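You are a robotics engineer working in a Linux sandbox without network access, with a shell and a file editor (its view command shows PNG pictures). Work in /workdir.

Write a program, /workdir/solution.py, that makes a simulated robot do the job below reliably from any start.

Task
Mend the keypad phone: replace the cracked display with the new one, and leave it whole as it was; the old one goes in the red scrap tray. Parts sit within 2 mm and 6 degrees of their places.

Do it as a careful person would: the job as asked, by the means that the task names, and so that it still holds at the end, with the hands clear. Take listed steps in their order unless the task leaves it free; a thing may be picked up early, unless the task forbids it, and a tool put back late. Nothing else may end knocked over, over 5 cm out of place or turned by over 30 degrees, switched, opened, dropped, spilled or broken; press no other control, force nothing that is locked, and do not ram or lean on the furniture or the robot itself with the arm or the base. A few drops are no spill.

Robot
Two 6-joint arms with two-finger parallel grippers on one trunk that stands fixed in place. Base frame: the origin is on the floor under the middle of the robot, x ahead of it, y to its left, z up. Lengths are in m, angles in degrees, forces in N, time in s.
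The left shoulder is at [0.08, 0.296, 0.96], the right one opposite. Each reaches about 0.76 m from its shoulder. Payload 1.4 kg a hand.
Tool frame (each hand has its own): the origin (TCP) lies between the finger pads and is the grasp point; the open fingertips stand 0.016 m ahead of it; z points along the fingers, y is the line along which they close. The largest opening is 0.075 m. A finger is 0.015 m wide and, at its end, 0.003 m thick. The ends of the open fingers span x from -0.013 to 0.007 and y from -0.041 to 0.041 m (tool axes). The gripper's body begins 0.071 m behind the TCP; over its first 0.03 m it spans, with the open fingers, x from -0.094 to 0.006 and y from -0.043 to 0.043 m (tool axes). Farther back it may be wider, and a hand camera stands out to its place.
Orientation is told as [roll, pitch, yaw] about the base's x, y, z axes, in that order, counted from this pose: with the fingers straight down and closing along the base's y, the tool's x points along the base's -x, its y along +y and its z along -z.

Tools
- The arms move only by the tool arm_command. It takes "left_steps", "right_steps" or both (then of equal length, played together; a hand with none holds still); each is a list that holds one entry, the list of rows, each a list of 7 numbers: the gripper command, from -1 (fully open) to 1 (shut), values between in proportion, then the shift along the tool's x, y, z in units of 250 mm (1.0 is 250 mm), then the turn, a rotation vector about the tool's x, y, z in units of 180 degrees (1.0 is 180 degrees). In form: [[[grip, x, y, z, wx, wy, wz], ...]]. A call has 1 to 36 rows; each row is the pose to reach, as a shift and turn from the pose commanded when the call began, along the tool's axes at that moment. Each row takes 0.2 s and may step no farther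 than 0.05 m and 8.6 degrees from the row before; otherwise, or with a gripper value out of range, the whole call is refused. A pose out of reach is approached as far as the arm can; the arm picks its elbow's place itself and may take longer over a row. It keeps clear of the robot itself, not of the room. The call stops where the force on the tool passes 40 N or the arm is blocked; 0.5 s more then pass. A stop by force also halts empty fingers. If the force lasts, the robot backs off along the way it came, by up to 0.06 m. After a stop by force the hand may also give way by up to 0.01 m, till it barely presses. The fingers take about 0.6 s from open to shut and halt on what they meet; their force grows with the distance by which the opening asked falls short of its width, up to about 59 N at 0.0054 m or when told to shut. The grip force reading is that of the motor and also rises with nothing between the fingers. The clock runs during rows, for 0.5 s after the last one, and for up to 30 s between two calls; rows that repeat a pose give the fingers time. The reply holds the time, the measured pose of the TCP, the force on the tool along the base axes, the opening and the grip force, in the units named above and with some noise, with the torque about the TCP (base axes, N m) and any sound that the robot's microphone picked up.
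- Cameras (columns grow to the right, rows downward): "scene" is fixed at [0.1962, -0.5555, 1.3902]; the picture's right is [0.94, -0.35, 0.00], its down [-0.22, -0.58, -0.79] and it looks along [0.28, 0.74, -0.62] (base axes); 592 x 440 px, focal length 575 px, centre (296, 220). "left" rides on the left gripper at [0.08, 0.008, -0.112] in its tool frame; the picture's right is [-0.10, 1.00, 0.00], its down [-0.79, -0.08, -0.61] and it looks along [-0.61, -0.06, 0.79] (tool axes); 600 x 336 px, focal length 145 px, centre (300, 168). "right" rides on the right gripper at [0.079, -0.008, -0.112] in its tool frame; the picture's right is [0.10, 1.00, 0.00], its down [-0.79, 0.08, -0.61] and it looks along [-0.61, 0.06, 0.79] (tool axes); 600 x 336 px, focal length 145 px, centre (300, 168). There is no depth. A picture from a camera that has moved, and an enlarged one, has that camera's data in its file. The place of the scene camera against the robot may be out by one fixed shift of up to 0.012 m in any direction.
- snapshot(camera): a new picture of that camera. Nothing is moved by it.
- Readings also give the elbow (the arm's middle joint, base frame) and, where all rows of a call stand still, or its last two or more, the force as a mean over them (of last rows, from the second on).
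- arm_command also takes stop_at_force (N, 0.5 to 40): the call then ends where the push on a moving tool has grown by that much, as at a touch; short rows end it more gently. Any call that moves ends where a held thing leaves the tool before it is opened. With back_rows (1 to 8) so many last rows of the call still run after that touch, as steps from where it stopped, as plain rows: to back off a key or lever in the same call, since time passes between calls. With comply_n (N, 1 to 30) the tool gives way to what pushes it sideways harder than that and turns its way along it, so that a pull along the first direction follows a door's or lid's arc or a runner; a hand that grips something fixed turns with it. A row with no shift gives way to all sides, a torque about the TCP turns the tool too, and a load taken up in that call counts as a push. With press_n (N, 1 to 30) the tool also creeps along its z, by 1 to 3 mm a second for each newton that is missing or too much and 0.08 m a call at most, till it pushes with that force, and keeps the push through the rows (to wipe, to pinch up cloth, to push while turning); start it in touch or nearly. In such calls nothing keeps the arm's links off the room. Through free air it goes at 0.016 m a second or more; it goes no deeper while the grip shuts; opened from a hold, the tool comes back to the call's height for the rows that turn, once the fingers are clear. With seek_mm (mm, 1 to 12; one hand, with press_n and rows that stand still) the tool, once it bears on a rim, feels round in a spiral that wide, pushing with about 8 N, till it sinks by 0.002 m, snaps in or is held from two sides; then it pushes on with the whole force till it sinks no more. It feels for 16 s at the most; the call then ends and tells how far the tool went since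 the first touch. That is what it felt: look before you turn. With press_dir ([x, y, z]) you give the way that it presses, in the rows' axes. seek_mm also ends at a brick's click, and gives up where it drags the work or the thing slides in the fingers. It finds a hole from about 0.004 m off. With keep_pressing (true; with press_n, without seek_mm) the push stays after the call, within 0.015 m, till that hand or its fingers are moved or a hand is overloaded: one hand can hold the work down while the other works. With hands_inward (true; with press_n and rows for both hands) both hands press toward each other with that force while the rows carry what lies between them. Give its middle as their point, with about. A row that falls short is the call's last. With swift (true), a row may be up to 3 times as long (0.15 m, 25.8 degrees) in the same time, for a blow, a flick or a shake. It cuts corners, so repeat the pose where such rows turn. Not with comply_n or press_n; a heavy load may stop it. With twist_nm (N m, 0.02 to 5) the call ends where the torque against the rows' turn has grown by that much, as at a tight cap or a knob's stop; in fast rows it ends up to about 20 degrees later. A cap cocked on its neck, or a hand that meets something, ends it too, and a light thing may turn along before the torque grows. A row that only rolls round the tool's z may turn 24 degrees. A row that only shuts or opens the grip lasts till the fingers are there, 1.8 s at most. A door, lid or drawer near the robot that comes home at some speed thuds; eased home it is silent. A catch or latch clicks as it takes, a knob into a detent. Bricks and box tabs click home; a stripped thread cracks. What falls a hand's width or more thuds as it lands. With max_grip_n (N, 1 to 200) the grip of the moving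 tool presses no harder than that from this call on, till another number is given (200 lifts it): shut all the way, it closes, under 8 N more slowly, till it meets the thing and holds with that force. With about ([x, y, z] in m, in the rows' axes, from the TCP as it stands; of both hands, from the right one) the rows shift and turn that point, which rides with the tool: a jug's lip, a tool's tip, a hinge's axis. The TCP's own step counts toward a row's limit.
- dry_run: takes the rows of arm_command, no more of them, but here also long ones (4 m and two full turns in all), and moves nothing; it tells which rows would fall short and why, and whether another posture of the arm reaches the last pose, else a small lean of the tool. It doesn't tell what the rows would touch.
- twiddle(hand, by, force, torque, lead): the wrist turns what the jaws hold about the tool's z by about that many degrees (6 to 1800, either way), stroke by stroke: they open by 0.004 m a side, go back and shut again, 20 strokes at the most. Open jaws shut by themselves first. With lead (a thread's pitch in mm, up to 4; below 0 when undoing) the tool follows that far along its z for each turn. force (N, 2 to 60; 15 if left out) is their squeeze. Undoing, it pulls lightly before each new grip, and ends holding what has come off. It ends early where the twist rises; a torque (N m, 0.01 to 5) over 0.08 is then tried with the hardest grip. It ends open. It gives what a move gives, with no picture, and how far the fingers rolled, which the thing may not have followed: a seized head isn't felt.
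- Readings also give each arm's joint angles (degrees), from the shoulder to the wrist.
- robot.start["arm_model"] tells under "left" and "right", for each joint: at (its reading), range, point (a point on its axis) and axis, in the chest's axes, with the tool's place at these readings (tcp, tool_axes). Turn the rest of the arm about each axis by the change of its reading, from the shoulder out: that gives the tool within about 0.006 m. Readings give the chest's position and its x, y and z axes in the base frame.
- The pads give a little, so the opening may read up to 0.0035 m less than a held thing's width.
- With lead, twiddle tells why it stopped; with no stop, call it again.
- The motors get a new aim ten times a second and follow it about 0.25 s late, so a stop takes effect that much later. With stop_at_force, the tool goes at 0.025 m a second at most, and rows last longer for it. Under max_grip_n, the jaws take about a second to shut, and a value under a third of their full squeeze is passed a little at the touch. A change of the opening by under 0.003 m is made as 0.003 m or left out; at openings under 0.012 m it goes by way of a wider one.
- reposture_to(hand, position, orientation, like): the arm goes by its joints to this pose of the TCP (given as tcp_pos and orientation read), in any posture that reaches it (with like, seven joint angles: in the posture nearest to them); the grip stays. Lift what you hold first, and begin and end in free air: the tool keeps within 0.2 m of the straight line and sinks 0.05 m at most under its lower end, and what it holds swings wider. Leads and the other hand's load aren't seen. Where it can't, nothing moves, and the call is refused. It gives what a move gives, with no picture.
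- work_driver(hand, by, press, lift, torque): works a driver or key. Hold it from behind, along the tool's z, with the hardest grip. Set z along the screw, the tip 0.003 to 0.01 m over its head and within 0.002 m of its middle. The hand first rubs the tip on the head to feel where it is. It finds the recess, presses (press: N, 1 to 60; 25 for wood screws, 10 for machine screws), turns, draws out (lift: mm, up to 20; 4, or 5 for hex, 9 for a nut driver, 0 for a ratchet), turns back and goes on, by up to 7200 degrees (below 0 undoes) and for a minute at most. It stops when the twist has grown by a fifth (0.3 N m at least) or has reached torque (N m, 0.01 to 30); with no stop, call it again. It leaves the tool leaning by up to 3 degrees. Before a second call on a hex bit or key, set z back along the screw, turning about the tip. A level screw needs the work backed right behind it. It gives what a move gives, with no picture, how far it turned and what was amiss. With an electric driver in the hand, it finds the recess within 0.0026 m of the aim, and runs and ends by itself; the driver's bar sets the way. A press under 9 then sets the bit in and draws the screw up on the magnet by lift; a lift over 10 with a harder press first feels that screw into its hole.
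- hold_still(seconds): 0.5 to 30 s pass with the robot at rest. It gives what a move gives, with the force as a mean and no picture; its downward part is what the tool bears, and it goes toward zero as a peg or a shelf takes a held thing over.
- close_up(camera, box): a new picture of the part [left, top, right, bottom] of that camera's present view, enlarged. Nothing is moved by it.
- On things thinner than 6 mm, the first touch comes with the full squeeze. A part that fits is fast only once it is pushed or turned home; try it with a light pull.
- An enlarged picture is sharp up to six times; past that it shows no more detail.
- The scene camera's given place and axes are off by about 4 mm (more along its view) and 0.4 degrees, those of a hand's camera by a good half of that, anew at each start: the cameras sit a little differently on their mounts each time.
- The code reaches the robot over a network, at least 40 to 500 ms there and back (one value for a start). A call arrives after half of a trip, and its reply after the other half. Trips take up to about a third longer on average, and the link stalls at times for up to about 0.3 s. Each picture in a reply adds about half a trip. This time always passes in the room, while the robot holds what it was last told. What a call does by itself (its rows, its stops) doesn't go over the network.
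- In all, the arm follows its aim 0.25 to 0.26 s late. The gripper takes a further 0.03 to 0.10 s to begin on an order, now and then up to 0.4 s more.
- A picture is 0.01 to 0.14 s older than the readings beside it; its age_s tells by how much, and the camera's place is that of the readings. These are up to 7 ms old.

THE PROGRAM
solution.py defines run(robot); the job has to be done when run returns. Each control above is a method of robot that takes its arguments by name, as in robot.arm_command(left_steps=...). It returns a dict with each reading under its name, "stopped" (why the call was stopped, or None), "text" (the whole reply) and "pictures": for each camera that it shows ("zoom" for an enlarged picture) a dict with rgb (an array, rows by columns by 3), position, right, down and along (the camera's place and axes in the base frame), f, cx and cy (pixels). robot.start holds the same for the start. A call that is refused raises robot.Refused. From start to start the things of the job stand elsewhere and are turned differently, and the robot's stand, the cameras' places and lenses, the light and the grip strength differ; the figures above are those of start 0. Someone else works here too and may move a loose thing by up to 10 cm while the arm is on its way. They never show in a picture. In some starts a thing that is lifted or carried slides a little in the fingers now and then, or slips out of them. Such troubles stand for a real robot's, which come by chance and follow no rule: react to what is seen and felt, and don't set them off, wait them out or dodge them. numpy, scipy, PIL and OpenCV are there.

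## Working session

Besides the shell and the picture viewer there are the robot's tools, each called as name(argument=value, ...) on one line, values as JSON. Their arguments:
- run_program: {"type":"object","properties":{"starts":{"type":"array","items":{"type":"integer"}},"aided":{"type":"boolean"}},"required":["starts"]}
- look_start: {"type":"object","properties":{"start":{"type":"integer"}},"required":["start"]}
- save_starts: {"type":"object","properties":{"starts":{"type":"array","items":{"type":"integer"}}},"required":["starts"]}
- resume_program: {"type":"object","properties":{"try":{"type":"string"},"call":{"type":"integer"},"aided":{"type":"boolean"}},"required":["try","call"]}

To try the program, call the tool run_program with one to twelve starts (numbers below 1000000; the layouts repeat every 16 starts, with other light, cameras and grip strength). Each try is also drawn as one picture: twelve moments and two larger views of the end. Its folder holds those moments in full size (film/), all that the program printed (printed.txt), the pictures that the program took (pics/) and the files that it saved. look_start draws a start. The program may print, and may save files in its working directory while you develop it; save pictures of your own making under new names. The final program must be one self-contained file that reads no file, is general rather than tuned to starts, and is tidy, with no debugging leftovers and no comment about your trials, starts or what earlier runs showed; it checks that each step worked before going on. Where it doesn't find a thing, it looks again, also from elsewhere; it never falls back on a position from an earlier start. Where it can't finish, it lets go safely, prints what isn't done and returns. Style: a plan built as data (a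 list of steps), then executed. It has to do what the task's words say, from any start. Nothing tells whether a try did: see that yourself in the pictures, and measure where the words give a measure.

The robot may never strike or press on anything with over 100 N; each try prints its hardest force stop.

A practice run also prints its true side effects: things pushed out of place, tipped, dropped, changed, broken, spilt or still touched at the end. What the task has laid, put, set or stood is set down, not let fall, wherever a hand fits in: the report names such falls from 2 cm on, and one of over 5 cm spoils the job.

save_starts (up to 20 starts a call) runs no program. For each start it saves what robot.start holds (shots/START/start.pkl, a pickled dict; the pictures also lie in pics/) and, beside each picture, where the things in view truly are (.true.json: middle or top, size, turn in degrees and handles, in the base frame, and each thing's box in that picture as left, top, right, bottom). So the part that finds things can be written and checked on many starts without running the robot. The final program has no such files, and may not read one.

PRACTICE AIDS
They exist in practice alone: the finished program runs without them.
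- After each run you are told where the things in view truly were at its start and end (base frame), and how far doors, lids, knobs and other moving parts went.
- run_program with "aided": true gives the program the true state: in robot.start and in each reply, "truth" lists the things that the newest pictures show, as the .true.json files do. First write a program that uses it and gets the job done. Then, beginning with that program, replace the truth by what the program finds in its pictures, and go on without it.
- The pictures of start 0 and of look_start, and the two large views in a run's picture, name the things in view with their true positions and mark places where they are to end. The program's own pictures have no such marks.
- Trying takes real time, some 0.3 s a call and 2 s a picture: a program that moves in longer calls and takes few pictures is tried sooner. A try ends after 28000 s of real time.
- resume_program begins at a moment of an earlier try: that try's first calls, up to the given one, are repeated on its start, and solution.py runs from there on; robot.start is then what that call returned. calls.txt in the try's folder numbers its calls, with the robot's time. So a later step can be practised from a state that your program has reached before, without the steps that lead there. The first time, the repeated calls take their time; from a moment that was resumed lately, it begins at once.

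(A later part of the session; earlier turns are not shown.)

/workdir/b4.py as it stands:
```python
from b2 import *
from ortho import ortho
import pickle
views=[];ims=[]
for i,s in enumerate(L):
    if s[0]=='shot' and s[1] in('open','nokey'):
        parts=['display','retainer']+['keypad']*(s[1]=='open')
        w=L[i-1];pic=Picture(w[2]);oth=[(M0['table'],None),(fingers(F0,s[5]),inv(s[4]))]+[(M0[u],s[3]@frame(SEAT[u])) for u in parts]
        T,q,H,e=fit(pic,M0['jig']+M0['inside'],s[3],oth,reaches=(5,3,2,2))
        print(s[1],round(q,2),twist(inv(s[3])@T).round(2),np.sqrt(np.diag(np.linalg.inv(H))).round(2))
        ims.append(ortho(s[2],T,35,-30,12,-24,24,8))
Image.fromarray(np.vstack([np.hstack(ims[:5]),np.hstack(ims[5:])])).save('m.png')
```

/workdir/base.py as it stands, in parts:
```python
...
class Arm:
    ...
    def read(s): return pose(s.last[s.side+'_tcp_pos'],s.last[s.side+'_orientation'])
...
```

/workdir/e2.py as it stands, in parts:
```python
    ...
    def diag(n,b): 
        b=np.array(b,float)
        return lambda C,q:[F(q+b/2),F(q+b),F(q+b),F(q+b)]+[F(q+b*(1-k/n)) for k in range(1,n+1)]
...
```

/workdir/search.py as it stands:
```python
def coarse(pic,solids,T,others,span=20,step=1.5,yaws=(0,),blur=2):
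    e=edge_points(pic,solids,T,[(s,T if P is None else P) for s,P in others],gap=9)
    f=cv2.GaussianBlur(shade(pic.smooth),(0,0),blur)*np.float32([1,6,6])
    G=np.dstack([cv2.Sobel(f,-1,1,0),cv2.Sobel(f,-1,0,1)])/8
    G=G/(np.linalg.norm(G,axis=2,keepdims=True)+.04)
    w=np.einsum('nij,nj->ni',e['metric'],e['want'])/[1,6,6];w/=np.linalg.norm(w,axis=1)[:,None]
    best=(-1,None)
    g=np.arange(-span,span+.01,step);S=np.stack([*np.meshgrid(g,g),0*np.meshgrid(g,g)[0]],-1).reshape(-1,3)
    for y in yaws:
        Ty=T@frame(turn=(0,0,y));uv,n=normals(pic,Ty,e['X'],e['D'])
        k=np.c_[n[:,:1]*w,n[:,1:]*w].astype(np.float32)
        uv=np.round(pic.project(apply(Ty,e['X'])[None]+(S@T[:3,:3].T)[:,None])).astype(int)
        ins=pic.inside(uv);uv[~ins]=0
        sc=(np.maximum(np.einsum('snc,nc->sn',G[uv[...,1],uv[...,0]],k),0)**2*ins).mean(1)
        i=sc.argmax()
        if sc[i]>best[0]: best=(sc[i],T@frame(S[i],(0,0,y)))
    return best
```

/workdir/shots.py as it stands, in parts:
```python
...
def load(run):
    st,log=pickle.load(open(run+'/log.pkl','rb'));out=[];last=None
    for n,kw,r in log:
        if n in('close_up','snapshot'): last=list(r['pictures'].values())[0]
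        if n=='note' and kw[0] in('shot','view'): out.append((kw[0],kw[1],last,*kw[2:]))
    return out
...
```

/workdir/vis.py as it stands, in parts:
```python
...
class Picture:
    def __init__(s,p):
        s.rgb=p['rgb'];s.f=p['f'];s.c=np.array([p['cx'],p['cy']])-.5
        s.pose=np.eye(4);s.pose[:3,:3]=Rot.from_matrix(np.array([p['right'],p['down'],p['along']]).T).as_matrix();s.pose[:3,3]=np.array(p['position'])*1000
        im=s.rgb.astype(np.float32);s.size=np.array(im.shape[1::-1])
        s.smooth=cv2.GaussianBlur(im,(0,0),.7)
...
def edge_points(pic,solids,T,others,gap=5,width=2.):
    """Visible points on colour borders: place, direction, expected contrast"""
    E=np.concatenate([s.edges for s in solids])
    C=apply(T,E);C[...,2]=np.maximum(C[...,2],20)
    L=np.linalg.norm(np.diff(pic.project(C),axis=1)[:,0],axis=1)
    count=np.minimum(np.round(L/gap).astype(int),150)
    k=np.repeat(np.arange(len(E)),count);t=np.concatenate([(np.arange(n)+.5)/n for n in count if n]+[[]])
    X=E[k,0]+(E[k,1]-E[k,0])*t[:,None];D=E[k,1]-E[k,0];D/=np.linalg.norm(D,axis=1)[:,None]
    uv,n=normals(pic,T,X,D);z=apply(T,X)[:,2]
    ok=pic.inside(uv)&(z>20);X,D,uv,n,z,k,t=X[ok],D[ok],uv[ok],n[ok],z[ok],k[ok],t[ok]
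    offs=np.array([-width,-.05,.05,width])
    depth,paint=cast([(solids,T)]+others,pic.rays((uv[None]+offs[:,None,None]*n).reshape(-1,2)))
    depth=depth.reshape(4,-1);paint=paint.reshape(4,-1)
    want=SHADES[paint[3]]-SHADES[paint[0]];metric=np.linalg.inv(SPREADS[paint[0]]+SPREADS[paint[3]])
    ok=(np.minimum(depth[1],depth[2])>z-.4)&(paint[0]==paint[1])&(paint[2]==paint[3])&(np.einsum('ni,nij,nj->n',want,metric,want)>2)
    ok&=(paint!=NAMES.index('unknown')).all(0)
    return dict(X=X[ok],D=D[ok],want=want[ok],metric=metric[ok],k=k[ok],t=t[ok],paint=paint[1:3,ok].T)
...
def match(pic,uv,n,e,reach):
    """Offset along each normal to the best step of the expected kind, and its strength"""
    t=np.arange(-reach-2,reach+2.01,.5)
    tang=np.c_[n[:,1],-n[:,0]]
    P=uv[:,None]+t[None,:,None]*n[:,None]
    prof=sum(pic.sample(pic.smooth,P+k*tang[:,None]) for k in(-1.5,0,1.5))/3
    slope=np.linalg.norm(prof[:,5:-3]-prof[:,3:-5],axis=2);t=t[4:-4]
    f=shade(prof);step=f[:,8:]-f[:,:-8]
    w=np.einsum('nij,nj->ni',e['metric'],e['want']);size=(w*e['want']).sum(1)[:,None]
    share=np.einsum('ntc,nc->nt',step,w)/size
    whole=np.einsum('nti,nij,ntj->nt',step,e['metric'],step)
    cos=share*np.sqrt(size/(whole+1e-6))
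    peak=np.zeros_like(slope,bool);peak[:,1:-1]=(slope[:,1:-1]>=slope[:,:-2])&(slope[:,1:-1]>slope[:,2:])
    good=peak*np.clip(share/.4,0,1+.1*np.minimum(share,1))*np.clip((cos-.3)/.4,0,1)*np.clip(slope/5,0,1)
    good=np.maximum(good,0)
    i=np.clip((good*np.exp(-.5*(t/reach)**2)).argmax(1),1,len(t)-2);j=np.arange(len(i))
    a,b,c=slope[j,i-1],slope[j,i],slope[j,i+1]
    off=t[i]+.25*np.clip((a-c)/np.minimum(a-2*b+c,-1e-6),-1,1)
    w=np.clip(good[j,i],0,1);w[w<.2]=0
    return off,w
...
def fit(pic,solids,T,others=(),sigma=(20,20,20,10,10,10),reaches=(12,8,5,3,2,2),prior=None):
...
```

```bash
cd /workdir && mkdir -p old src && mv an*.py t?.py e?.py b2.py b3.py b4.py ba.py base.py kin.py vt.py reach.py reach2.py vis_old.py mod.py mod2.py search.py fing.pkl views.pkl vis.py arm.py job.py models.py ortho.py old/ 
cat > src/a_vision.py <<'E'
"""Replace the cracked display of the keypad phone.

Lengths are in mm and angles in degrees. Poses are 4 x 4 matrices in the frame of the repair jig:
its origin is on the table under the middle of the phone, x points to the keypad and z up.
Things are located by fitting solid models to the colour borders in the hand cameras' pictures.
"""
import copy

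import cv2
import numpy as np
from scipy.spatial.transform import Rotation


class Trouble(Exception):
    """A step did not go as planned."""


# ---------------------------------------------------------------- geometry

def frame(shift=(0, 0, 0), turn=(0, 0, 0)):
    pose = np.eye(4)
    pose[:3, :3] = Rotation.from_rotvec(turn, degrees=True).as_matrix()
    pose[:3, 3] = shift
    return pose


def inv(pose):
    return np.linalg.inv(pose)


def apply(pose, points):
    return points @ pose[:3, :3].T + pose[:3, 3]


def twist(pose):
    return np.r_[pose[:3, 3], Rotation.from_matrix(pose[:3, :3]).as_rotvec(degrees=True)]


def gap(a, b):
    """Shift and turn from pose a to pose b, along the axes that both are given in."""
    turn = Rotation.from_matrix(b[:3, :3] @ a[:3, :3].T).as_rotvec(degrees=True)
    return np.r_[b[:3, 3] - a[:3, 3], turn]


def raised(pose, height):
    return frame((0, 0, height)) @ pose


def heading(pose):
    return np.degrees(np.arctan2(pose[1, 0], pose[0, 0]))


def flat(x, y, z, yaw=0):
    return frame((x, y, z), (0, 0, yaw))


# ---------------------------------------------------------------- solid models

COLOURS = dict(  # red, green, blue, and how far the log brightness may vary
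    table=(150, 120, 85, .3), plate=(180, 185, 195, .25), plate_side=(115, 105, 100, .4),
    orange=(170, 80, 45, .25), orange_side=(105, 42, 18, .3), black=(42, 43, 45, .3),
    blue=(48, 68, 125, .35), yellow=(175, 130, 20, .35), white=(200, 202, 205, .25),
    red=(180, 55, 48, .3), red_side=(135, 33, 28, .3), green=(60, 145, 80, .3),
    glass=(30, 34, 42, .5), teal=(10, 135, 180, .3), finger=(52, 51, 50, .3),
    circuit=(50, 90, 72, .4), ivory=(200, 202, 190, .25), steel=(135, 143, 155, .45),
    steel_side=(100, 92, 78, .5), grey=(150, 153, 157, .35), unknown=(110, 110, 110, 9))
PAINTS = list(COLOURS)


def shade(rgb):
    """Log brightness, and two log colour ratios that shadows hardly change."""
    r, g, b = np.moveaxis(np.log(np.asarray(rgb, np.float32) + 20), -1, 0)
    return np.stack([(r + g + b) / 3, r - g, b - g], -1)


SHADES = shade([COLOURS[name][:3] for name in PAINTS])
SPREADS = np.array([np.diag([COLOURS[name][3], .035, .035]) ** 2 + np.outer(hue, hue)
                    for name, hue in zip(PAINTS, SHADES * [0, .25, .25])])


def outline(box, z, radii):
    (x0, x1), (y0, y1) = sorted(box[:2]), sorted(box[2:])
    points = []
    for k, (x, y, dx, dy) in enumerate([(x1, y1, -1, -1), (x0, y1, 1, -1),
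                                        (x0, y0, 1, 1), (x1, y0, -1, 1)]):
        for a in np.radians(90 * k + np.linspace(0, 90, 5 if radii[k] else 1)):
            points.append([x + radii[k] * (dx + np.cos(a)), y + radii[k] * (dy + np.sin(a)), z])
    return np.array(points)


class Solid:
    """A block over the box (x0, x1, y0, y1) that may taper to another box at its top.

    `edges` names those that are looked for: t(op), b(ottom) and v(ertical).
    """

    def __init__(self, box, z0, z1, paint, radii=(0, 0, 0, 0), top=None, side=None, edges='tbv'):
        low, high = outline(box, z0, radii), outline(top or box, z1, radii)
        normals = np.cross(np.roll(low, -1, 0) - low, high - low)
        normals /= np.linalg.norm(normals, axis=1)[:, None]
        self.planes = np.vstack([[0, 0, 1, -z1], [0, 0, -1, z0],
                                 np.c_[normals, -(normals * low).sum(1)]])
        ends = dict(t=(high, np.roll(high, -1, 0)), b=(low, np.roll(low, -1, 0)), v=(low, high))
        self.edges = np.concatenate([np.zeros((0, 2, 3))] + [np.stack(ends[k], 1) for k in edges])
        side = side or (paint + '_side' if paint + '_side' in COLOURS else paint)
        self.paints = np.array([PAINTS.index(paint)] + [PAINTS.index(side)] * (len(low) + 1))
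        self.corners = np.vstack([low, high])

    def moved(self, pose):
        other = copy.copy(self)
        other.corners, other.edges = apply(pose, self.corners), apply(pose, self.edges)
        other.planes = self.planes @ inv(pose)
        return other


def corners(solids):
    return np.vstack([solid.corners for solid in solids])


def cast(scene, rays):
    """Depth and paint where the rays meet a scene of (solids, pose in the camera) pairs."""
    depth = np.full(len(rays), np.inf)
    paint = np.full(len(rays), PAINTS.index('unknown'))
    for solids, pose in scene:
        origin, ways = inv(pose)[:3, 3], rays @ pose[:3, :3]
        for solid in solids:
            seen = apply(pose, solid.corners)
            near = np.arange(len(rays))
            if seen[:, 2].min() > 1:
                span = seen[:, :2] / seen[:, 2:]
                near = near[((rays[:, :2] >= span.min(0)) & (rays[:, :2] <= span.max(0))).all(1)]
            slope = ways[near] @ solid.planes[:, :3].T + 1e-12
            reach = -(solid.planes[:, :3] @ origin + solid.planes[:, 3]) / slope
            entries = np.where(slope < 0, reach, -np.inf)
            entry, leave = entries.max(1), np.where(slope > 0, reach, np.inf).min(1)
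            hit = (entry <= leave) & (entry > 0) & (entry < depth[near])
            depth[near[hit]] = entry[hit]
            paint[near[hit]] = solid.paints[entries.argmax(1)[hit]]
    return depth, paint


# ---------------------------------------------------------------- seeing

class Picture:
    def __init__(self, data):
        self.rgb = data['rgb']  #dev
        self.smooth = cv2.GaussianBlur(data['rgb'].astype(np.float32), (0, 0), .7)
        self.size = np.array(self.smooth.shape[1::-1])
        self.focal, self.centre = data['f'], np.array([data['cx'], data['cy']]) - .5
        self.pose = frame(np.array(data['position']) * 1000)
        axes = np.array([data['right'], data['down'], data['along']]).T
        self.pose[:3, :3] = Rotation.from_matrix(axes).as_matrix()

    def project(self, points):
        return self.centre + self.focal * points[..., :2] / np.maximum(points[..., 2:], 10)

    def rays(self, pixels):
        return np.c_[(pixels - self.centre) / self.focal, np.ones(len(pixels))]

    def holds(self, pixels):
        return ((pixels > 3) & (pixels < self.size - 4)).all(-1)

    def sample(self, pixels):
        pixels = pixels.astype(np.float32)
        return cv2.remap(self.smooth, pixels[..., 0], pixels[..., 1], cv2.INTER_LINEAR,
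                         borderMode=cv2.BORDER_REPLICATE)


class Borders:
    """Points on a model's edges at which a change of colour should show in the picture."""

    def __init__(self, picture, solids, pose, others, spacing=5):
        self.picture = picture
        edges = np.concatenate([solid.edges for solid in solids])
        ends = picture.project(apply(pose, edges))
        counts = np.minimum(np.linalg.norm(ends[:, 1] - ends[:, 0], axis=1) / spacing + .5, 150)
        counts = counts.astype(int)
        edges = np.repeat(edges, counts, axis=0)
        shares = np.concatenate([(np.arange(n) + .5) / max(n, 1) for n in counts])
        self.ways = edges[:, 1] - edges[:, 0]
        self.points = edges[:, 0] + self.ways * shares[:, None]
        pixels, normals = self.in_picture(pose)
        beside = pixels + np.array([-2, -.05, .05, 2])[:, None, None] * normals
        depth, paint = cast([(solids, pose)] + others, picture.rays(beside.reshape(-1, 2)))
        depth, paint = depth.reshape(4, -1), paint.reshape(4, -1)
        step = SHADES[paint[3]] - SHADES[paint[0]]
        metric = np.linalg.inv(SPREADS[paint[0]] + SPREADS[paint[3]])
        own_depth = apply(pose, self.points)[:, 2]
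        keep = (picture.holds(pixels) & (own_depth > 20) & (depth[1:3].min(0) > own_depth - .4)
                & (paint[0] == paint[1]) & (paint[2] == paint[3])
                & (paint != PAINTS.index('unknown')).all(0)
                & (np.einsum('ni,nij,nj->n', step, metric, step) > 2))
        self.points, self.ways = self.points[keep], self.ways[keep]
        self.step, self.metric = step[keep], metric[keep]
        self.weights = np.einsum('nij,nj->ni', self.metric, self.step)

    def in_picture(self, pose):
        pixels = self.picture.project(apply(pose, self.points))
        along = self.picture.project(apply(pose, self.points + 1e-4 * self.ways)) - pixels
        along /= np.linalg.norm(along, axis=1)[:, None] + 1e-12
        return pixels, np.c_[-along[:, 1], along[:, 0]]

    def match(self, pose, reach):
        """For each point the nearest such change within reach: place, normal and strength."""
        pixels, normals = self.in_picture(pose)
        offsets = np.arange(-reach - 2, reach + 2.01, .5)
        lines = pixels[:, None] + offsets[:, None] * normals[:, None]
        along = (normals[:, ::-1] * [1, -1])[:, None]
        profile = sum(self.picture.sample(lines + k * along) for k in (-1.5, 0, 1.5)) / 3
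        offsets = offsets[4:-4]
        slope = np.linalg.norm(profile[:, 5:-3] - profile[:, 3:-5], axis=2)
        step = shade(profile[:, 8:]) - shade(profile[:, :-8])
        size = (self.weights * self.step).sum(1)[:, None]
        share = np.maximum(np.einsum('ntc,nc->nt', step, self.weights) / size, 0)
        likeness = share * np.sqrt(size / (((step @ self.metric) * step).sum(2) + 1e-6))
        peak = np.zeros_like(slope)
        peak[:, 1:-1] = (slope[:, 1:-1] >= slope[:, :-2]) & (slope[:, 1:-1] > slope[:, 2:])
        score = (peak * np.minimum(share / .4, 1 + .1 * np.minimum(share, 1))
                 * np.clip((likeness - .3) / .4, 0, 1) * np.minimum(slope / 5, 1))
        best = np.clip((score * np.exp(-.5 * (offsets / reach) ** 2)).argmax(1), 1, len(offsets) - 2)
        rows = np.arange(len(best))
        a, b, c = (slope[rows, best + k] for k in (-1, 0, 1))
        found = offsets[best] + .25 * np.clip((a - c) / np.minimum(a - 2 * b + c, -1e-6), -1, 1)
        strength = np.minimum(score[rows, best], 1)
        return pixels + found[:, None] * normals, normals, strength * (strength > .2)


class Fit:
    """A model's pose in the camera, refined from a guess that is good to about `leeway`.

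    `quality` is the share of the expected borders that the picture bears out.
    """

    def __init__(self, picture, solids, guess, others, leeway, reaches=(8, 5, 3, 2, 2)):
        self.pose, self.quality, self.count = guess, 0., 0
        prior = self.certainty = np.diag(np.array(leeway, float) ** -2)
        for reach in reaches:
            borders = Borders(picture, solids, self.pose, others)
            if len(borders.points) < 15:
                self.quality = 0.
                return
            goals, normals, strength = borders.match(self.pose, reach)
            for _ in range(4):
                seen = apply(self.pose, borders.points)
                miss = ((goals - picture.project(seen)) * normals).sum(1)
                push = np.c_[normals, -(normals * seen[:, :2]).sum(1) / seen[:, 2]]
                push = push * (picture.focal / seen[:, 2:]) @ self.pose[:3, :3]
                effect = np.c_[push, np.radians(np.cross(borders.points, push))]
                weight = strength / (1 + (3 * miss / reach) ** 2) ** 2 / 4
                self.certainty = effect.T @ (effect * weight[:, None]) + prior
                move = np.linalg.solve(self.certainty, effect.T @ (weight * miss)
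                                       + prior @ twist(inv(self.pose) @ guess))
                self.pose = self.pose @ frame(move[:3], move[3:])
            borne_out = (strength > 0) & (np.abs(miss) < 1.2)
            self.quality, self.count = borne_out.mean(), borne_out.sum()
            self.points, self.good = borders.points, borne_out  #dev


HUE_FIRST = np.float32([1, 6, 6])


def align(picture, solids, guess, others, span, turn=0):
    """The shift and turn of a guessed pose in its own plane that suits the picture best."""
    borders = Borders(picture, solids, guess, others, spacing=9)
    if len(borders.points) < 8:
        return guess
    blur = max(2, span / 12 * picture.focal / guess[2, 3] / 1.5)
    image = cv2.GaussianBlur(shade(picture.smooth), (0, 0), blur) * HUE_FIRST
    slopes = np.dstack([cv2.Sobel(image, -1, 1, 0), cv2.Sobel(image, -1, 0, 1)]) / 8
    slopes /= np.linalg.norm(slopes, axis=2, keepdims=True) + .08 / blur
    colour = borders.weights / HUE_FIRST
    colour /= np.linalg.norm(colour, axis=1)[:, None]
    x, y = np.meshgrid(*[np.linspace(-span, span, 25)] * 2)
    shifts = np.c_[x.ravel(), y.ravel(), np.zeros(x.size)]
    best = (-1, guess)
    for yaw in np.linspace(-turn, turn, 2 * int(np.ceil(turn / 2.5)) + 1):
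        pose = guess @ flat(0, 0, 0, yaw)
        normals = borders.in_picture(pose)[1]
        wanted = np.c_[normals[:, :1] * colour, normals[:, 1:] * colour].astype(np.float32)
        points = apply(pose, borders.points) + (shifts @ guess[:3, :3].T)[:, None]
        pixels = np.round(picture.project(points)).astype(int)
        inside = picture.holds(pixels)
        pixels[~inside] = 0
        agreement = np.einsum('snc,nc->sn', slopes[pixels[..., 1], pixels[..., 0]], wanted)
        scores = (np.maximum(agreement, 0) ** 2 * inside).mean(1)
        if scores.max() > best[0]:
            best = (scores.max(), guess @ flat(*shifts[scores.argmax()], yaw))
    return best[1]


def from_above(picture, view, box, height, grain):
    """The level plane at that height as a map of shades, its points, and their pixels."""
    x, y = np.meshgrid(np.arange(box[0], box[1], grain), np.arange(box[2], box[3], grain))
    points = np.dstack([x, y, np.full(x.shape, height)])
    pixels = picture.project(apply(view, points))
    return shade(picture.sample(pixels)), points, pixels


def sightings(picture, view, solids, foot, box, yaws, count=4, grain=2.):
    """The upright poses in a box of the table at which the picture looks most like a model."""
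    extent = corners(solids)
    radius = np.linalg.norm(extent[:, :2], axis=1).max() + 6
    steps = np.arange(-int(radius / grain), int(radius / grain) + 1) * grain
    wider = np.array(box) + [-radius, radius, -radius, radius]
    image, points, _ = from_above(picture, view, wider, foot + extent[:, 2].max(), grain)
    image = cv2.GaussianBlur(image * np.float32([1, 3, 3]), (0, 0), 1)
    found = []
    for yaw in yaws:
        size = np.abs(apply(flat(0, 0, 0, yaw), extent)[:, :2]).max(0) + 6
        x, y = np.meshgrid(steps[np.abs(steps) <= size[0]], steps[np.abs(steps) <= size[1]])
        far = frame((0, 0, 5000), (180, 0, 0))
        rays = np.c_[x.ravel() / 5000, -y.ravel() / 5000, np.ones(x.size)]
        paint = cast([(solids, far @ flat(0, 0, 0, yaw)), (TABLE, far @ flat(0, 0, -50))], rays)[1]
        pattern = cv2.GaussianBlur(SHADES[paint].reshape(*x.shape, 3) * np.float32([1, 3, 3]), (0, 0), 1)
        scores = cv2.matchTemplate(image, pattern, cv2.TM_CCOEFF)
        energy = ((pattern - pattern.mean((0, 1))) ** 2).sum()
        scores = cv2.matchTemplate(image, pattern, cv2.TM_CCOEFF_NORMED) * np.clip(3 * scores / energy, 0, 1)
        for _ in range(count):
            row, column = np.unravel_index(scores.argmax(), scores.shape)
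            place = points[row + x.shape[0] // 2, column + x.shape[1] // 2]
            found.append((scores[row, column], flat(place[0], place[1], foot, yaw)))
            cv2.circle(scores, (int(column), int(row)), int(20 / grain), -1, -1)
    chosen = []
    for score, pose in sorted(found, key=lambda entry: -entry[0]):
        if score > .3 and all(np.linalg.norm(gap(pose, other)[:2]) > 20 for other in chosen):
            chosen.append(pose)
            print('     sighting', round(float(score), 2), np.round(pose[:2, 3]), round(heading(pose)))  #dev
    return chosen[:count]


E
cat > src/b_models.py <<'E'
# ---------------------------------------------------------------- the things

BOTH = (-1, 1)
TABLE = [Solid((-900, 900, -900, 900), -5, 0, 'table', edges='')]


def centred(x, y):
    return -x, x, -y, y


def jig_model():
    solids = [Solid(centred(88, 43), 0, 8, 'plate', [6] * 4, edges='t'),
              Solid((-30, 30, -41.5, -34), 8, 8.05, 'unknown', edges=''),
              Solid(centred(55, 16), 8, 20.6, 'unknown', edges='')]
    for s in BOTH:
        solids += [Solid((s * 28, s * 40, t * 27.6, t * 33.5), 8, 23.8, 'orange') for t in BOTH]
        solids.append(Solid((s * 67, s * 72.5, -13, 13), 8, 23.8, 'orange'))
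    return solids


def body_model():
    solids = [Solid(centred(65, 26), 0, 8.4, 'black', [7] * 4),
              Solid(centred(60.2, 22.15), 8, 8.42, 'circuit', edges='t'),
              Solid((9.1, 48.2, -19.1, 19.1), 8.4, 10, 'ivory', edges='t'),
              Solid((-58.6, -51.6, -7.4, 7.4), 8.4, 12, 'plate', side='unknown', edges='t'),
              Solid((48.3, 49.6, -19.3, 19.3), 8.4, 11.5, 'black', top=(49.4, 49.6, -19.3, 19.3))]
    for s in BOTH:
        solids += [Solid((-43.35, -4.65, s * 16.85, s * 18), 8.4, 10.2, 'ivory',
                         top=(-43.35, -4.65, s * 17.25, s * 18)),
                   Solid((s * 19.35 - 24, s * 20.5 - 24, -16.85, 16.85), 8.4, 10.2, 'ivory',
                         top=(s * 19.75 - 24, s * 20.5 - 24, -16.85, 16.85)),
                   Solid((1.7, 48.3, s * 19.3, s * 20.6), 8.4, 11.5, 'black',
                         top=(1.7, 48.3, s * 20.4, s * 20.6))]
    return solids


def display_model():
    return [Solid(centred(19, 16.5), 0, 5, 'ivory'),
            Solid(centred(17.5, 15), 4.9, 5.02, 'glass', edges='t')]


def retainer_model():
    solids = [Solid((22, 31, -10, 10), 0, 1.5, 'steel', edges='t')]
    for s in BOTH:
        solids += [Solid((-22, 22, s * 15, s * 19.5), 5.8, 6.8, 'steel', edges='t'),
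                   Solid((s * 16.9, s * 22, -15, 15), 5.8, 6.8, 'steel', edges='t'),
                   Solid((-22, 22, s * 18.5, s * 19.5), 0, 5.8, 'unknown', edges=''),
                   Solid((s * 21, s * 22, -19.5, 19.5), 0, 5.8, 'unknown', edges='')]
    return solids


def keypad_model():
    solids = [Solid(centred(23, 19), 0, 1.6, 'grey'), Solid(centred(21, 17), 1.6, 9.2, 'black')]
    for row, x in enumerate(np.arange(-2, 3) * 8.34):
        for y, paint in zip((-11.15, 0, 11.15), ['white'] * 3 if row else ['green', 'white', 'red']):
            solids.append(Solid((x - 3.72, x + 3.72, y - 5.12, y + 5.12), 9.2, 9.22, paint, edges='t'))
    return solids


def cover_model():
    low, high = 6.7, 8.3
    solids = [Solid((-6.5, 2.8, -26, 26), low, high, 'blue', top=(-6.5, 2.8, -25, 25))]
    for s, end, radii in ((-1, -42.5, (0, 7, 7, 0)), (1, 47.3, (7, 0, 0, 7))):
        solids += [Solid((end + s * 2, s * 65, -26, 26), 0, low, 'blue', radii),
                   Solid((end, s * 65, -26, 26), low, high, 'blue', radii, (end, s * 64, -25, 25)),
                   Solid((-44.5, 49.3, s * 24, s * 26), 0, low, 'blue')]
        for x0, x1, y in ((-42.5, -6.5, 15.5), (2.8, 47.3, 17.75)):
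            solids.append(Solid((x0, x1, s * y, s * 26), low, high, 'blue', top=(x0, x1, s * y, s * 25)))
    return solids


def guard_model():
    return ([Solid(centred(4.45, 28.95), 11.6, 13.8, 'yellow')]
            + [Solid((-4.5, 4.5, s * 26.3, s * 28.95), 0, 11.6, 'yellow') for s in BOTH])


def tray_model():
    solids = [Solid(centred(55, 45), 0, 4, 'red', edges='')]
    for s in BOTH:
        solids += [Solid((-60, 60, s * 45, s * 50), 0, 22, 'red'),
                   Solid((s * 55, s * 60, -45, 45), 0, 22, 'red')]
    return solids


def board_model():
    return [Solid(centred(45, 40), 0, 3, 'teal')]


def finger_model(opening):
    sections = [(16, -4, 7, 0, 2.75), (1.8, -16.9, 7, 0, 5.26),
                (-11.5, -24.4, 7.1, 0, 7.55), (-45, -44.5, 7.2, .3, 21.4)]
    solids = []
    for s in BOTH:
        cuts = [(z, (x0, x1, s * (opening / 2 + y0), s * (opening / 2 + y1)))
                for z, x0, x1, y0, y1 in sections]
        solids += [Solid(box, z0, z1, 'finger', top=top, edges='tv')
                   for (z1, top), (z0, box) in zip(cuts, cuts[1:])]
    return solids


E
cat > src/c_arm.py <<'E'
# ---------------------------------------------------------------- the arms

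JOINTS = [0, 1, 3, 4, 5, 6]                       # the readings that belong to real joints
DOWN = np.diag([-1., 1., -1., 1.])                # the tool with its fingers straight down
TIPS = frame((1.5, 0, 16))                        # the middle of the fingertips in the tool frame
WIDE_OPEN = 75.
LAG_BACK = np.array([-.17, -.85, -.55, -.15, -.28, -.2])   # what friction keeps from each joint
LAG_FORTH = np.array([.17, .85, .1, .15, .28, .2])


def hand_pose(tips, turn=0, tilt=0):
    """The tool with its fingertips at a point, turned about the vertical and leaning back."""
    return frame(tips, (0, 0, turn)) @ DOWN @ frame(turn=(0, -tilt, 0)) @ inv(TIPS)


def read_pose(reply, side):
    pose = frame(np.array(reply[side + '_tcp_pos']) * 1000)
    pose[:3, :3] = Rotation.from_euler('xyz', reply[side + '_orientation'], degrees=True).as_matrix()
    return pose @ DOWN


class Chain:
    """An arm's kinematics in the robot's base frame."""

    def __init__(self, start, side):
        model = start['arm_model'][side]
        chest = np.array([0, 0, start['chest position'][2]])
        self.at, self.limits = np.array(model['at'])[JOINTS], np.array(model['range'])[JOINTS]
        self.points = (np.array(model['point'])[JOINTS] + chest) * 1000
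        self.axes = np.array(model['axis'])[JOINTS]
        self.axes /= np.linalg.norm(self.axes, axis=1)[:, None]
        self.tool = frame((np.array(model['tcp']) + chest) * 1000)
        self.tool[:3, :3] = Rotation.from_matrix(np.array(model['tool_axes']).T).as_matrix()

    def motion(self, angles):
        """The tool's pose, and how it changes with each joint."""
        turns = Rotation.from_rotvec(self.axes * (angles - self.at)[:, None], degrees=True)
        link, axes, points = np.eye(4), [], []
        for axis, point, turn in zip(self.axes, self.points, turns.as_matrix()):
            axes.append(link[:3, :3] @ axis)
            points.append(apply(link, point))
            link[:3, :3] = link[:3, :3] @ turn
            link[:3, 3] = points[-1] - link[:3, :3] @ point
        pose = link @ self.tool
        return pose, np.c_[np.radians(np.cross(axes, pose[:3, 3] - points)), axes].T

    def pose(self, angles):
        return self.motion(angles)[0]

    def solve(self, goal, angles):
        """The joint angles nearest to those given that reach a pose, and whether they do."""
        angles, scale = np.array(angles, float), np.array([1, 1, 1, 3, 3, 3])
        for _ in range(30):
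            pose, effect = self.motion(angles)
            miss, effect = gap(pose, goal) * scale, effect * scale[:, None]
            if np.abs(miss).max() < 1e-3:
                return angles, True
            move = np.linalg.solve(effect.T @ effect + 1e-3 * np.eye(6), effect.T @ miss)
            angles += move * min(1, 30 / np.abs(move).max())
        return angles, False


class Arm:
    """One arm, with a Kalman filter that learns from its camera where the hand truly is.

    The filter's state: six joint offsets, six backlashes, and the robot's place (x, y, z, yaw).
    """

    def __init__(self, robot, side):
        self.robot, self.side = robot, side
        self.chain = Chain(robot.start, side)
        self.angles, self.slack = self.chain.at.copy(), np.zeros(6)
        self.state = np.r_[np.zeros(6), .15, np.zeros(9)]
        self.doubt = np.diag(np.r_[1, 2, 3, 3, 2, 2, np.full(6, .07), 15, 15, 10, 2] ** 2)
        self.take(robot.start)
        self.aim, self.opening = read_pose(robot.start, side), WIDE_OPEN
        self.lens = Picture(robot.start['pictures'][side])
        self.eye = inv(self.aim) @ self.lens.pose
        self.sounds = ''

    def take(self, reply):
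        """Take in a reply's readings."""
        self.width = reply[self.side + '_grip_width'] * 1000
        self.force = np.array(reply[self.side + '_force'])
        angles = np.array(reply[self.side + '_joint angles'])[JOINTS]
        pose, effect = self.chain.motion(angles)
        angles += np.linalg.solve(effect.T @ effect + np.eye(6),
                                  effect.T @ gap(pose, read_pose(reply, self.side)))
        change, self.angles = angles - self.angles, angles
        self.slack = np.clip(self.slack - change / .15, -1, 1)
        change = np.abs(change)
        self.doubt[:6, :6] += np.diag(.04 ** 2 * np.minimum(1, change / .3) + .03 ** 2 * change)

    def base(self, state=None):
        return flat(*(self.state if state is None else state)[12:16])

    def tool(self, state=None):
        state = self.state if state is None else state
        return self.base(state) @ self.chain.pose(self.angles + state[:6] + state[6:12] * self.slack)

    def view(self):
        """The jig frame as the camera sees it."""
        return inv(self.tool() @ self.eye)

    def correct(self, fit, place, loose=False):
        """Learn from the fit of a thing at a place; a loose thing's place is corrected with it."""
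        def placed(state):
            return place @ flat(state[16], state[17], 0, state[18])

        def miss(state):
            return twist(inv(self.tool(state) @ self.eye @ fit.pose) @ placed(state))

        state = before = np.r_[self.state, 0, 0, 0]
        doubt = np.diag(np.r_[np.zeros(16), np.full(3, 1e4 * loose)])
        doubt[:16, :16] = self.doubt
        noise = np.linalg.inv(fit.certainty) + .05 ** 2 * np.eye(6)
        for _ in range(3):
            error = miss(state)
            effect = np.array([(miss(state + d) - error) / .01 for d in .01 * np.eye(19)]).T
            gain = doubt @ effect.T @ np.linalg.inv(effect @ doubt @ effect.T + noise)
            state = before - gain @ (error + effect @ (before - state))
        self.state, self.doubt = state[:16], (doubt - gain @ effect @ doubt)[:16, :16]
        return placed(state)

    def angles_for(self, goal):
        """The readings at which the tool truly has this pose, or None if it is out of reach."""
        goal = inv(self.base()) @ goal
        out = goal[:2, 3] - self.chain.points[0, :2]
        swing = -np.degrees(np.arctan2(out[1], out[0]))
        roll = (swing + heading(goal @ DOWN) + 180) % 360 - 180
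        angles, solved = self.chain.solve(goal, [swing, 50, 75, 50, 90, roll])
        angles[5] = (angles[5] + 180) % 360 - 180
        angles -= self.state[:6]
        low, high = self.chain.limits.T
        if solved and (angles > low + 2).all() and (angles < high - 2).all() and angles[2] > 36:
            backlash = self.state[6:12]
            change = angles - backlash * self.slack - self.angles
            return angles - backlash * np.clip(self.slack - change / .05, -1, 1)
        return None

    def look(self, points, zoom=(2.4, 6)):
        """A close-up round these points of the jig frame."""
        size = self.lens.size
        pixels = self.lens.project(apply(self.view(), points))
        half = size / 2 / np.clip((size / (np.ptp(pixels, axis=0) + 10)).min(), *zoom)
        middle = np.clip((pixels.min(0) + pixels.max(0)) / 2, half, size - half)
        box = [int(round(value)) for value in np.r_[middle - half, middle + half]]
        return Picture(self.robot.close_up(camera=self.side, box=box)['pictures']['zoom'])

    def send(self, aims, **options):
        """Play poses of the base frame as rows. Gives the reason if the robot stopped them."""
        for first in range(0, len(aims), 36):
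            moves = [twist(inv(self.aim) @ aim) for aim in aims[first:first + 36]]
            rows = [np.r_[1 - 2 * self.opening / WIDE_OPEN, move[:3] / 250, move[3:] / 180].tolist()
                    for move in moves]
            reply = self.robot.arm_command(**{self.side + '_steps': [rows]}, **options)
            self.take(reply)
            self.aim = aims[first + len(rows) - 1]
            self.sounds += ''.join(line for line in reply['text'].splitlines() if 'heard' in line)
            if reply['stopped'] or 'press_n' in options:
                self.aim = read_pose(reply, self.side)
            if reply['stopped']:
                print('    stopped:', reply['stopped'][:110])  #dev
                return reply['stopped']
        return None

    def move(self, goal, pace=30., **options):
        """Go straight to a pose at `pace` mm a row, making up for each joint's friction."""
        angles = self.angles_for(goal)
        if angles is None:
            raise Trouble('a pose is out of reach')
        aimed = self.chain.solve(self.aim, self.angles)[0]
        change = angles - self.angles
        moving = np.abs(change) > .06
        lag = np.where(moving, np.where(change > 0, LAG_FORTH, LAG_BACK), aimed - self.angles)
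        first, last = self.angles + lag, self.angles + lag + change * moving
        if np.abs(change).max() > 8:
            first = aimed
        ends = [self.chain.pose(first), self.chain.pose(last)]
        span = gap(*ends)
        count = max(np.linalg.norm(span[:3]) / pace, np.linalg.norm(span[3:]) / 6, np.abs(change).max() / 6)
        shares = np.linspace(0, 1, int(np.ceil(max(1.25 * count, 2))) + 1)
        aims = []
        for share in shares - .035 * np.sin(2 * np.pi * shares):
            aims.append(self.chain.pose(first + share * (last - first)))
            aims[-1][:3, 3] = ends[0][:3, 3] + share * span[:3]
        return self.send(self.lead_in(aims[0]) + aims[1:], **options)

    def lead_in(self, aim):
        """Rows from the present aim to a nearby one."""
        span = twist(inv(self.aim) @ aim)
        count = int(max(np.linalg.norm(span[:3]) / 20, np.linalg.norm(span[3:]) / 6)) + 1
        return [self.aim @ frame(span[:3] * k / count, span[3:] * k / count) for k in range(1, count + 1)]

    def relax(self):
        """Aim at where the arm stands, so that it neither presses nor creeps on."""
        return self.send(self.lead_in(self.chain.pose(self.angles + (LAG_BACK + LAG_FORTH) / 2)))

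    def grip(self, opening, rows=4, **options):
        self.opening = opening
        return self.send([self.aim] * rows, **options)


E
cat > dev.py <<'E'
import pickle, time
np.set_printoptions(suppress=True, linewidth=200, precision=2)
class Log:
    def __init__(s, robot): s.r = robot; s.start = robot.start; s.log = []; s.Refused = robot.Refused; s.last = robot.start; s.n = 0
    def __getattr__(s, n):
        f = getattr(s.r, n)
        def g(**kw):
            r = f(**kw); s.log.append((n, kw, r)); s.n += 1
            if 'clock' in r: s.last = r
            return r
        return g
    def note(s, *x): s.log.append(('note', x, None))
    def save(s): pickle.dump((s.start, s.log), open('log.pkl', 'wb'))
def F(v): return ' '.join(f'{x:5.1f}' for x in np.atleast_1d(v))
E
cat > x1.py <<'E'
def run(robot):
    robot=Log(robot);L=Arm(robot,'left');R=Arm(robot,'right')
    R.move(hand_pose((290,-300,900)))
    for a,p,turn,tilt in((L,(340,130,900),0,20),(L,(350,230,890),-90,0),(R,(370,-230,890),0,15)):
        G=hand_pose(p,turn,tilt);a.move(G);print(F(gap(G,a.tool())))
        robot.snapshot(camera=a.side);robot.note('shot',a.side,a.view(),a.eye)
        a.look(apply(a.tool(),np.array([[7,-45,18],[7,45,18],[0,0,-15.]])),(5,5));robot.note('shot','fingers',a.view(),a.eye)
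    robot.save()
E
cat src/a_*.py src/b_*.py src/c_*.py dev.py x1.py > solution.py; python3 - <<'E'
import pickle
from solution import *
class Rb: start=pickle.load(open('shots/0/start.pkl','rb'))
for side,p in(('left',(340,130,900)),('right',(290,-300,900))):
    a=Arm(Rb,side)
    for turn,tilt in((0,0),(0,20),(-90,0),(90,0),(180,0)): print(side,turn,tilt,a.angles_for(hand_pose(p,turn,tilt)))
E
```

```text
left 0 0 [27.73 22.18 92.6  65.23 90.   27.57]
left 0 20 [ 33.29   5.6  113.12  44.34 100.77  31.52]
left -90 0 [ 37.74  19.2   96.7   64.1   90.   -52.42]
left 90 0 [ 24.13   9.27 109.25  61.48  90.   113.98]
left 180 0 None
right 0 0 [ -0.16   2.7  116.56  60.75  90.    -0.02]
right 0 20 [ -0.17 -17.9  134.2   43.7   90.    -0.02]
right -90 0 [-11.34  -6.32 125.26  61.06  90.    78.81]
right 90 0 [ 11.03  -6.28 125.23  61.06  90.01 -78.82]
right 180 0 None
```

```bash
cd /workdir && python3 - <<'E'
s=open('src/c_arm.py').read()
s=s.replace("""        swing = -np.degrees(np.arctan2(out[1], out[0]))
        roll = (swing + heading(goal @ DOWN) + 180) % 360 - 180
""","""        sense = np.sign(self.chain.axes[0, 2])
        swing = sense * np.degrees(np.arctan2(out[1], out[0]))
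        roll = (swing - sense * heading(goal @ DOWN) + 180) % 360 - 180
""")
open('src/c_arm.py','w').write(s)
E
cat > mk.sh <<'E'
#!/bin/bash
# ./mk.sh [extra.py]  dev build
cat src/a_*.py src/b_*.py src/c_*.py $(ls src/d_*.py 2>/dev/null) dev.py $1 > solution.py && python3 -c "import solution"
E
./mk.sh x1.py
```

```text
(no output)
```

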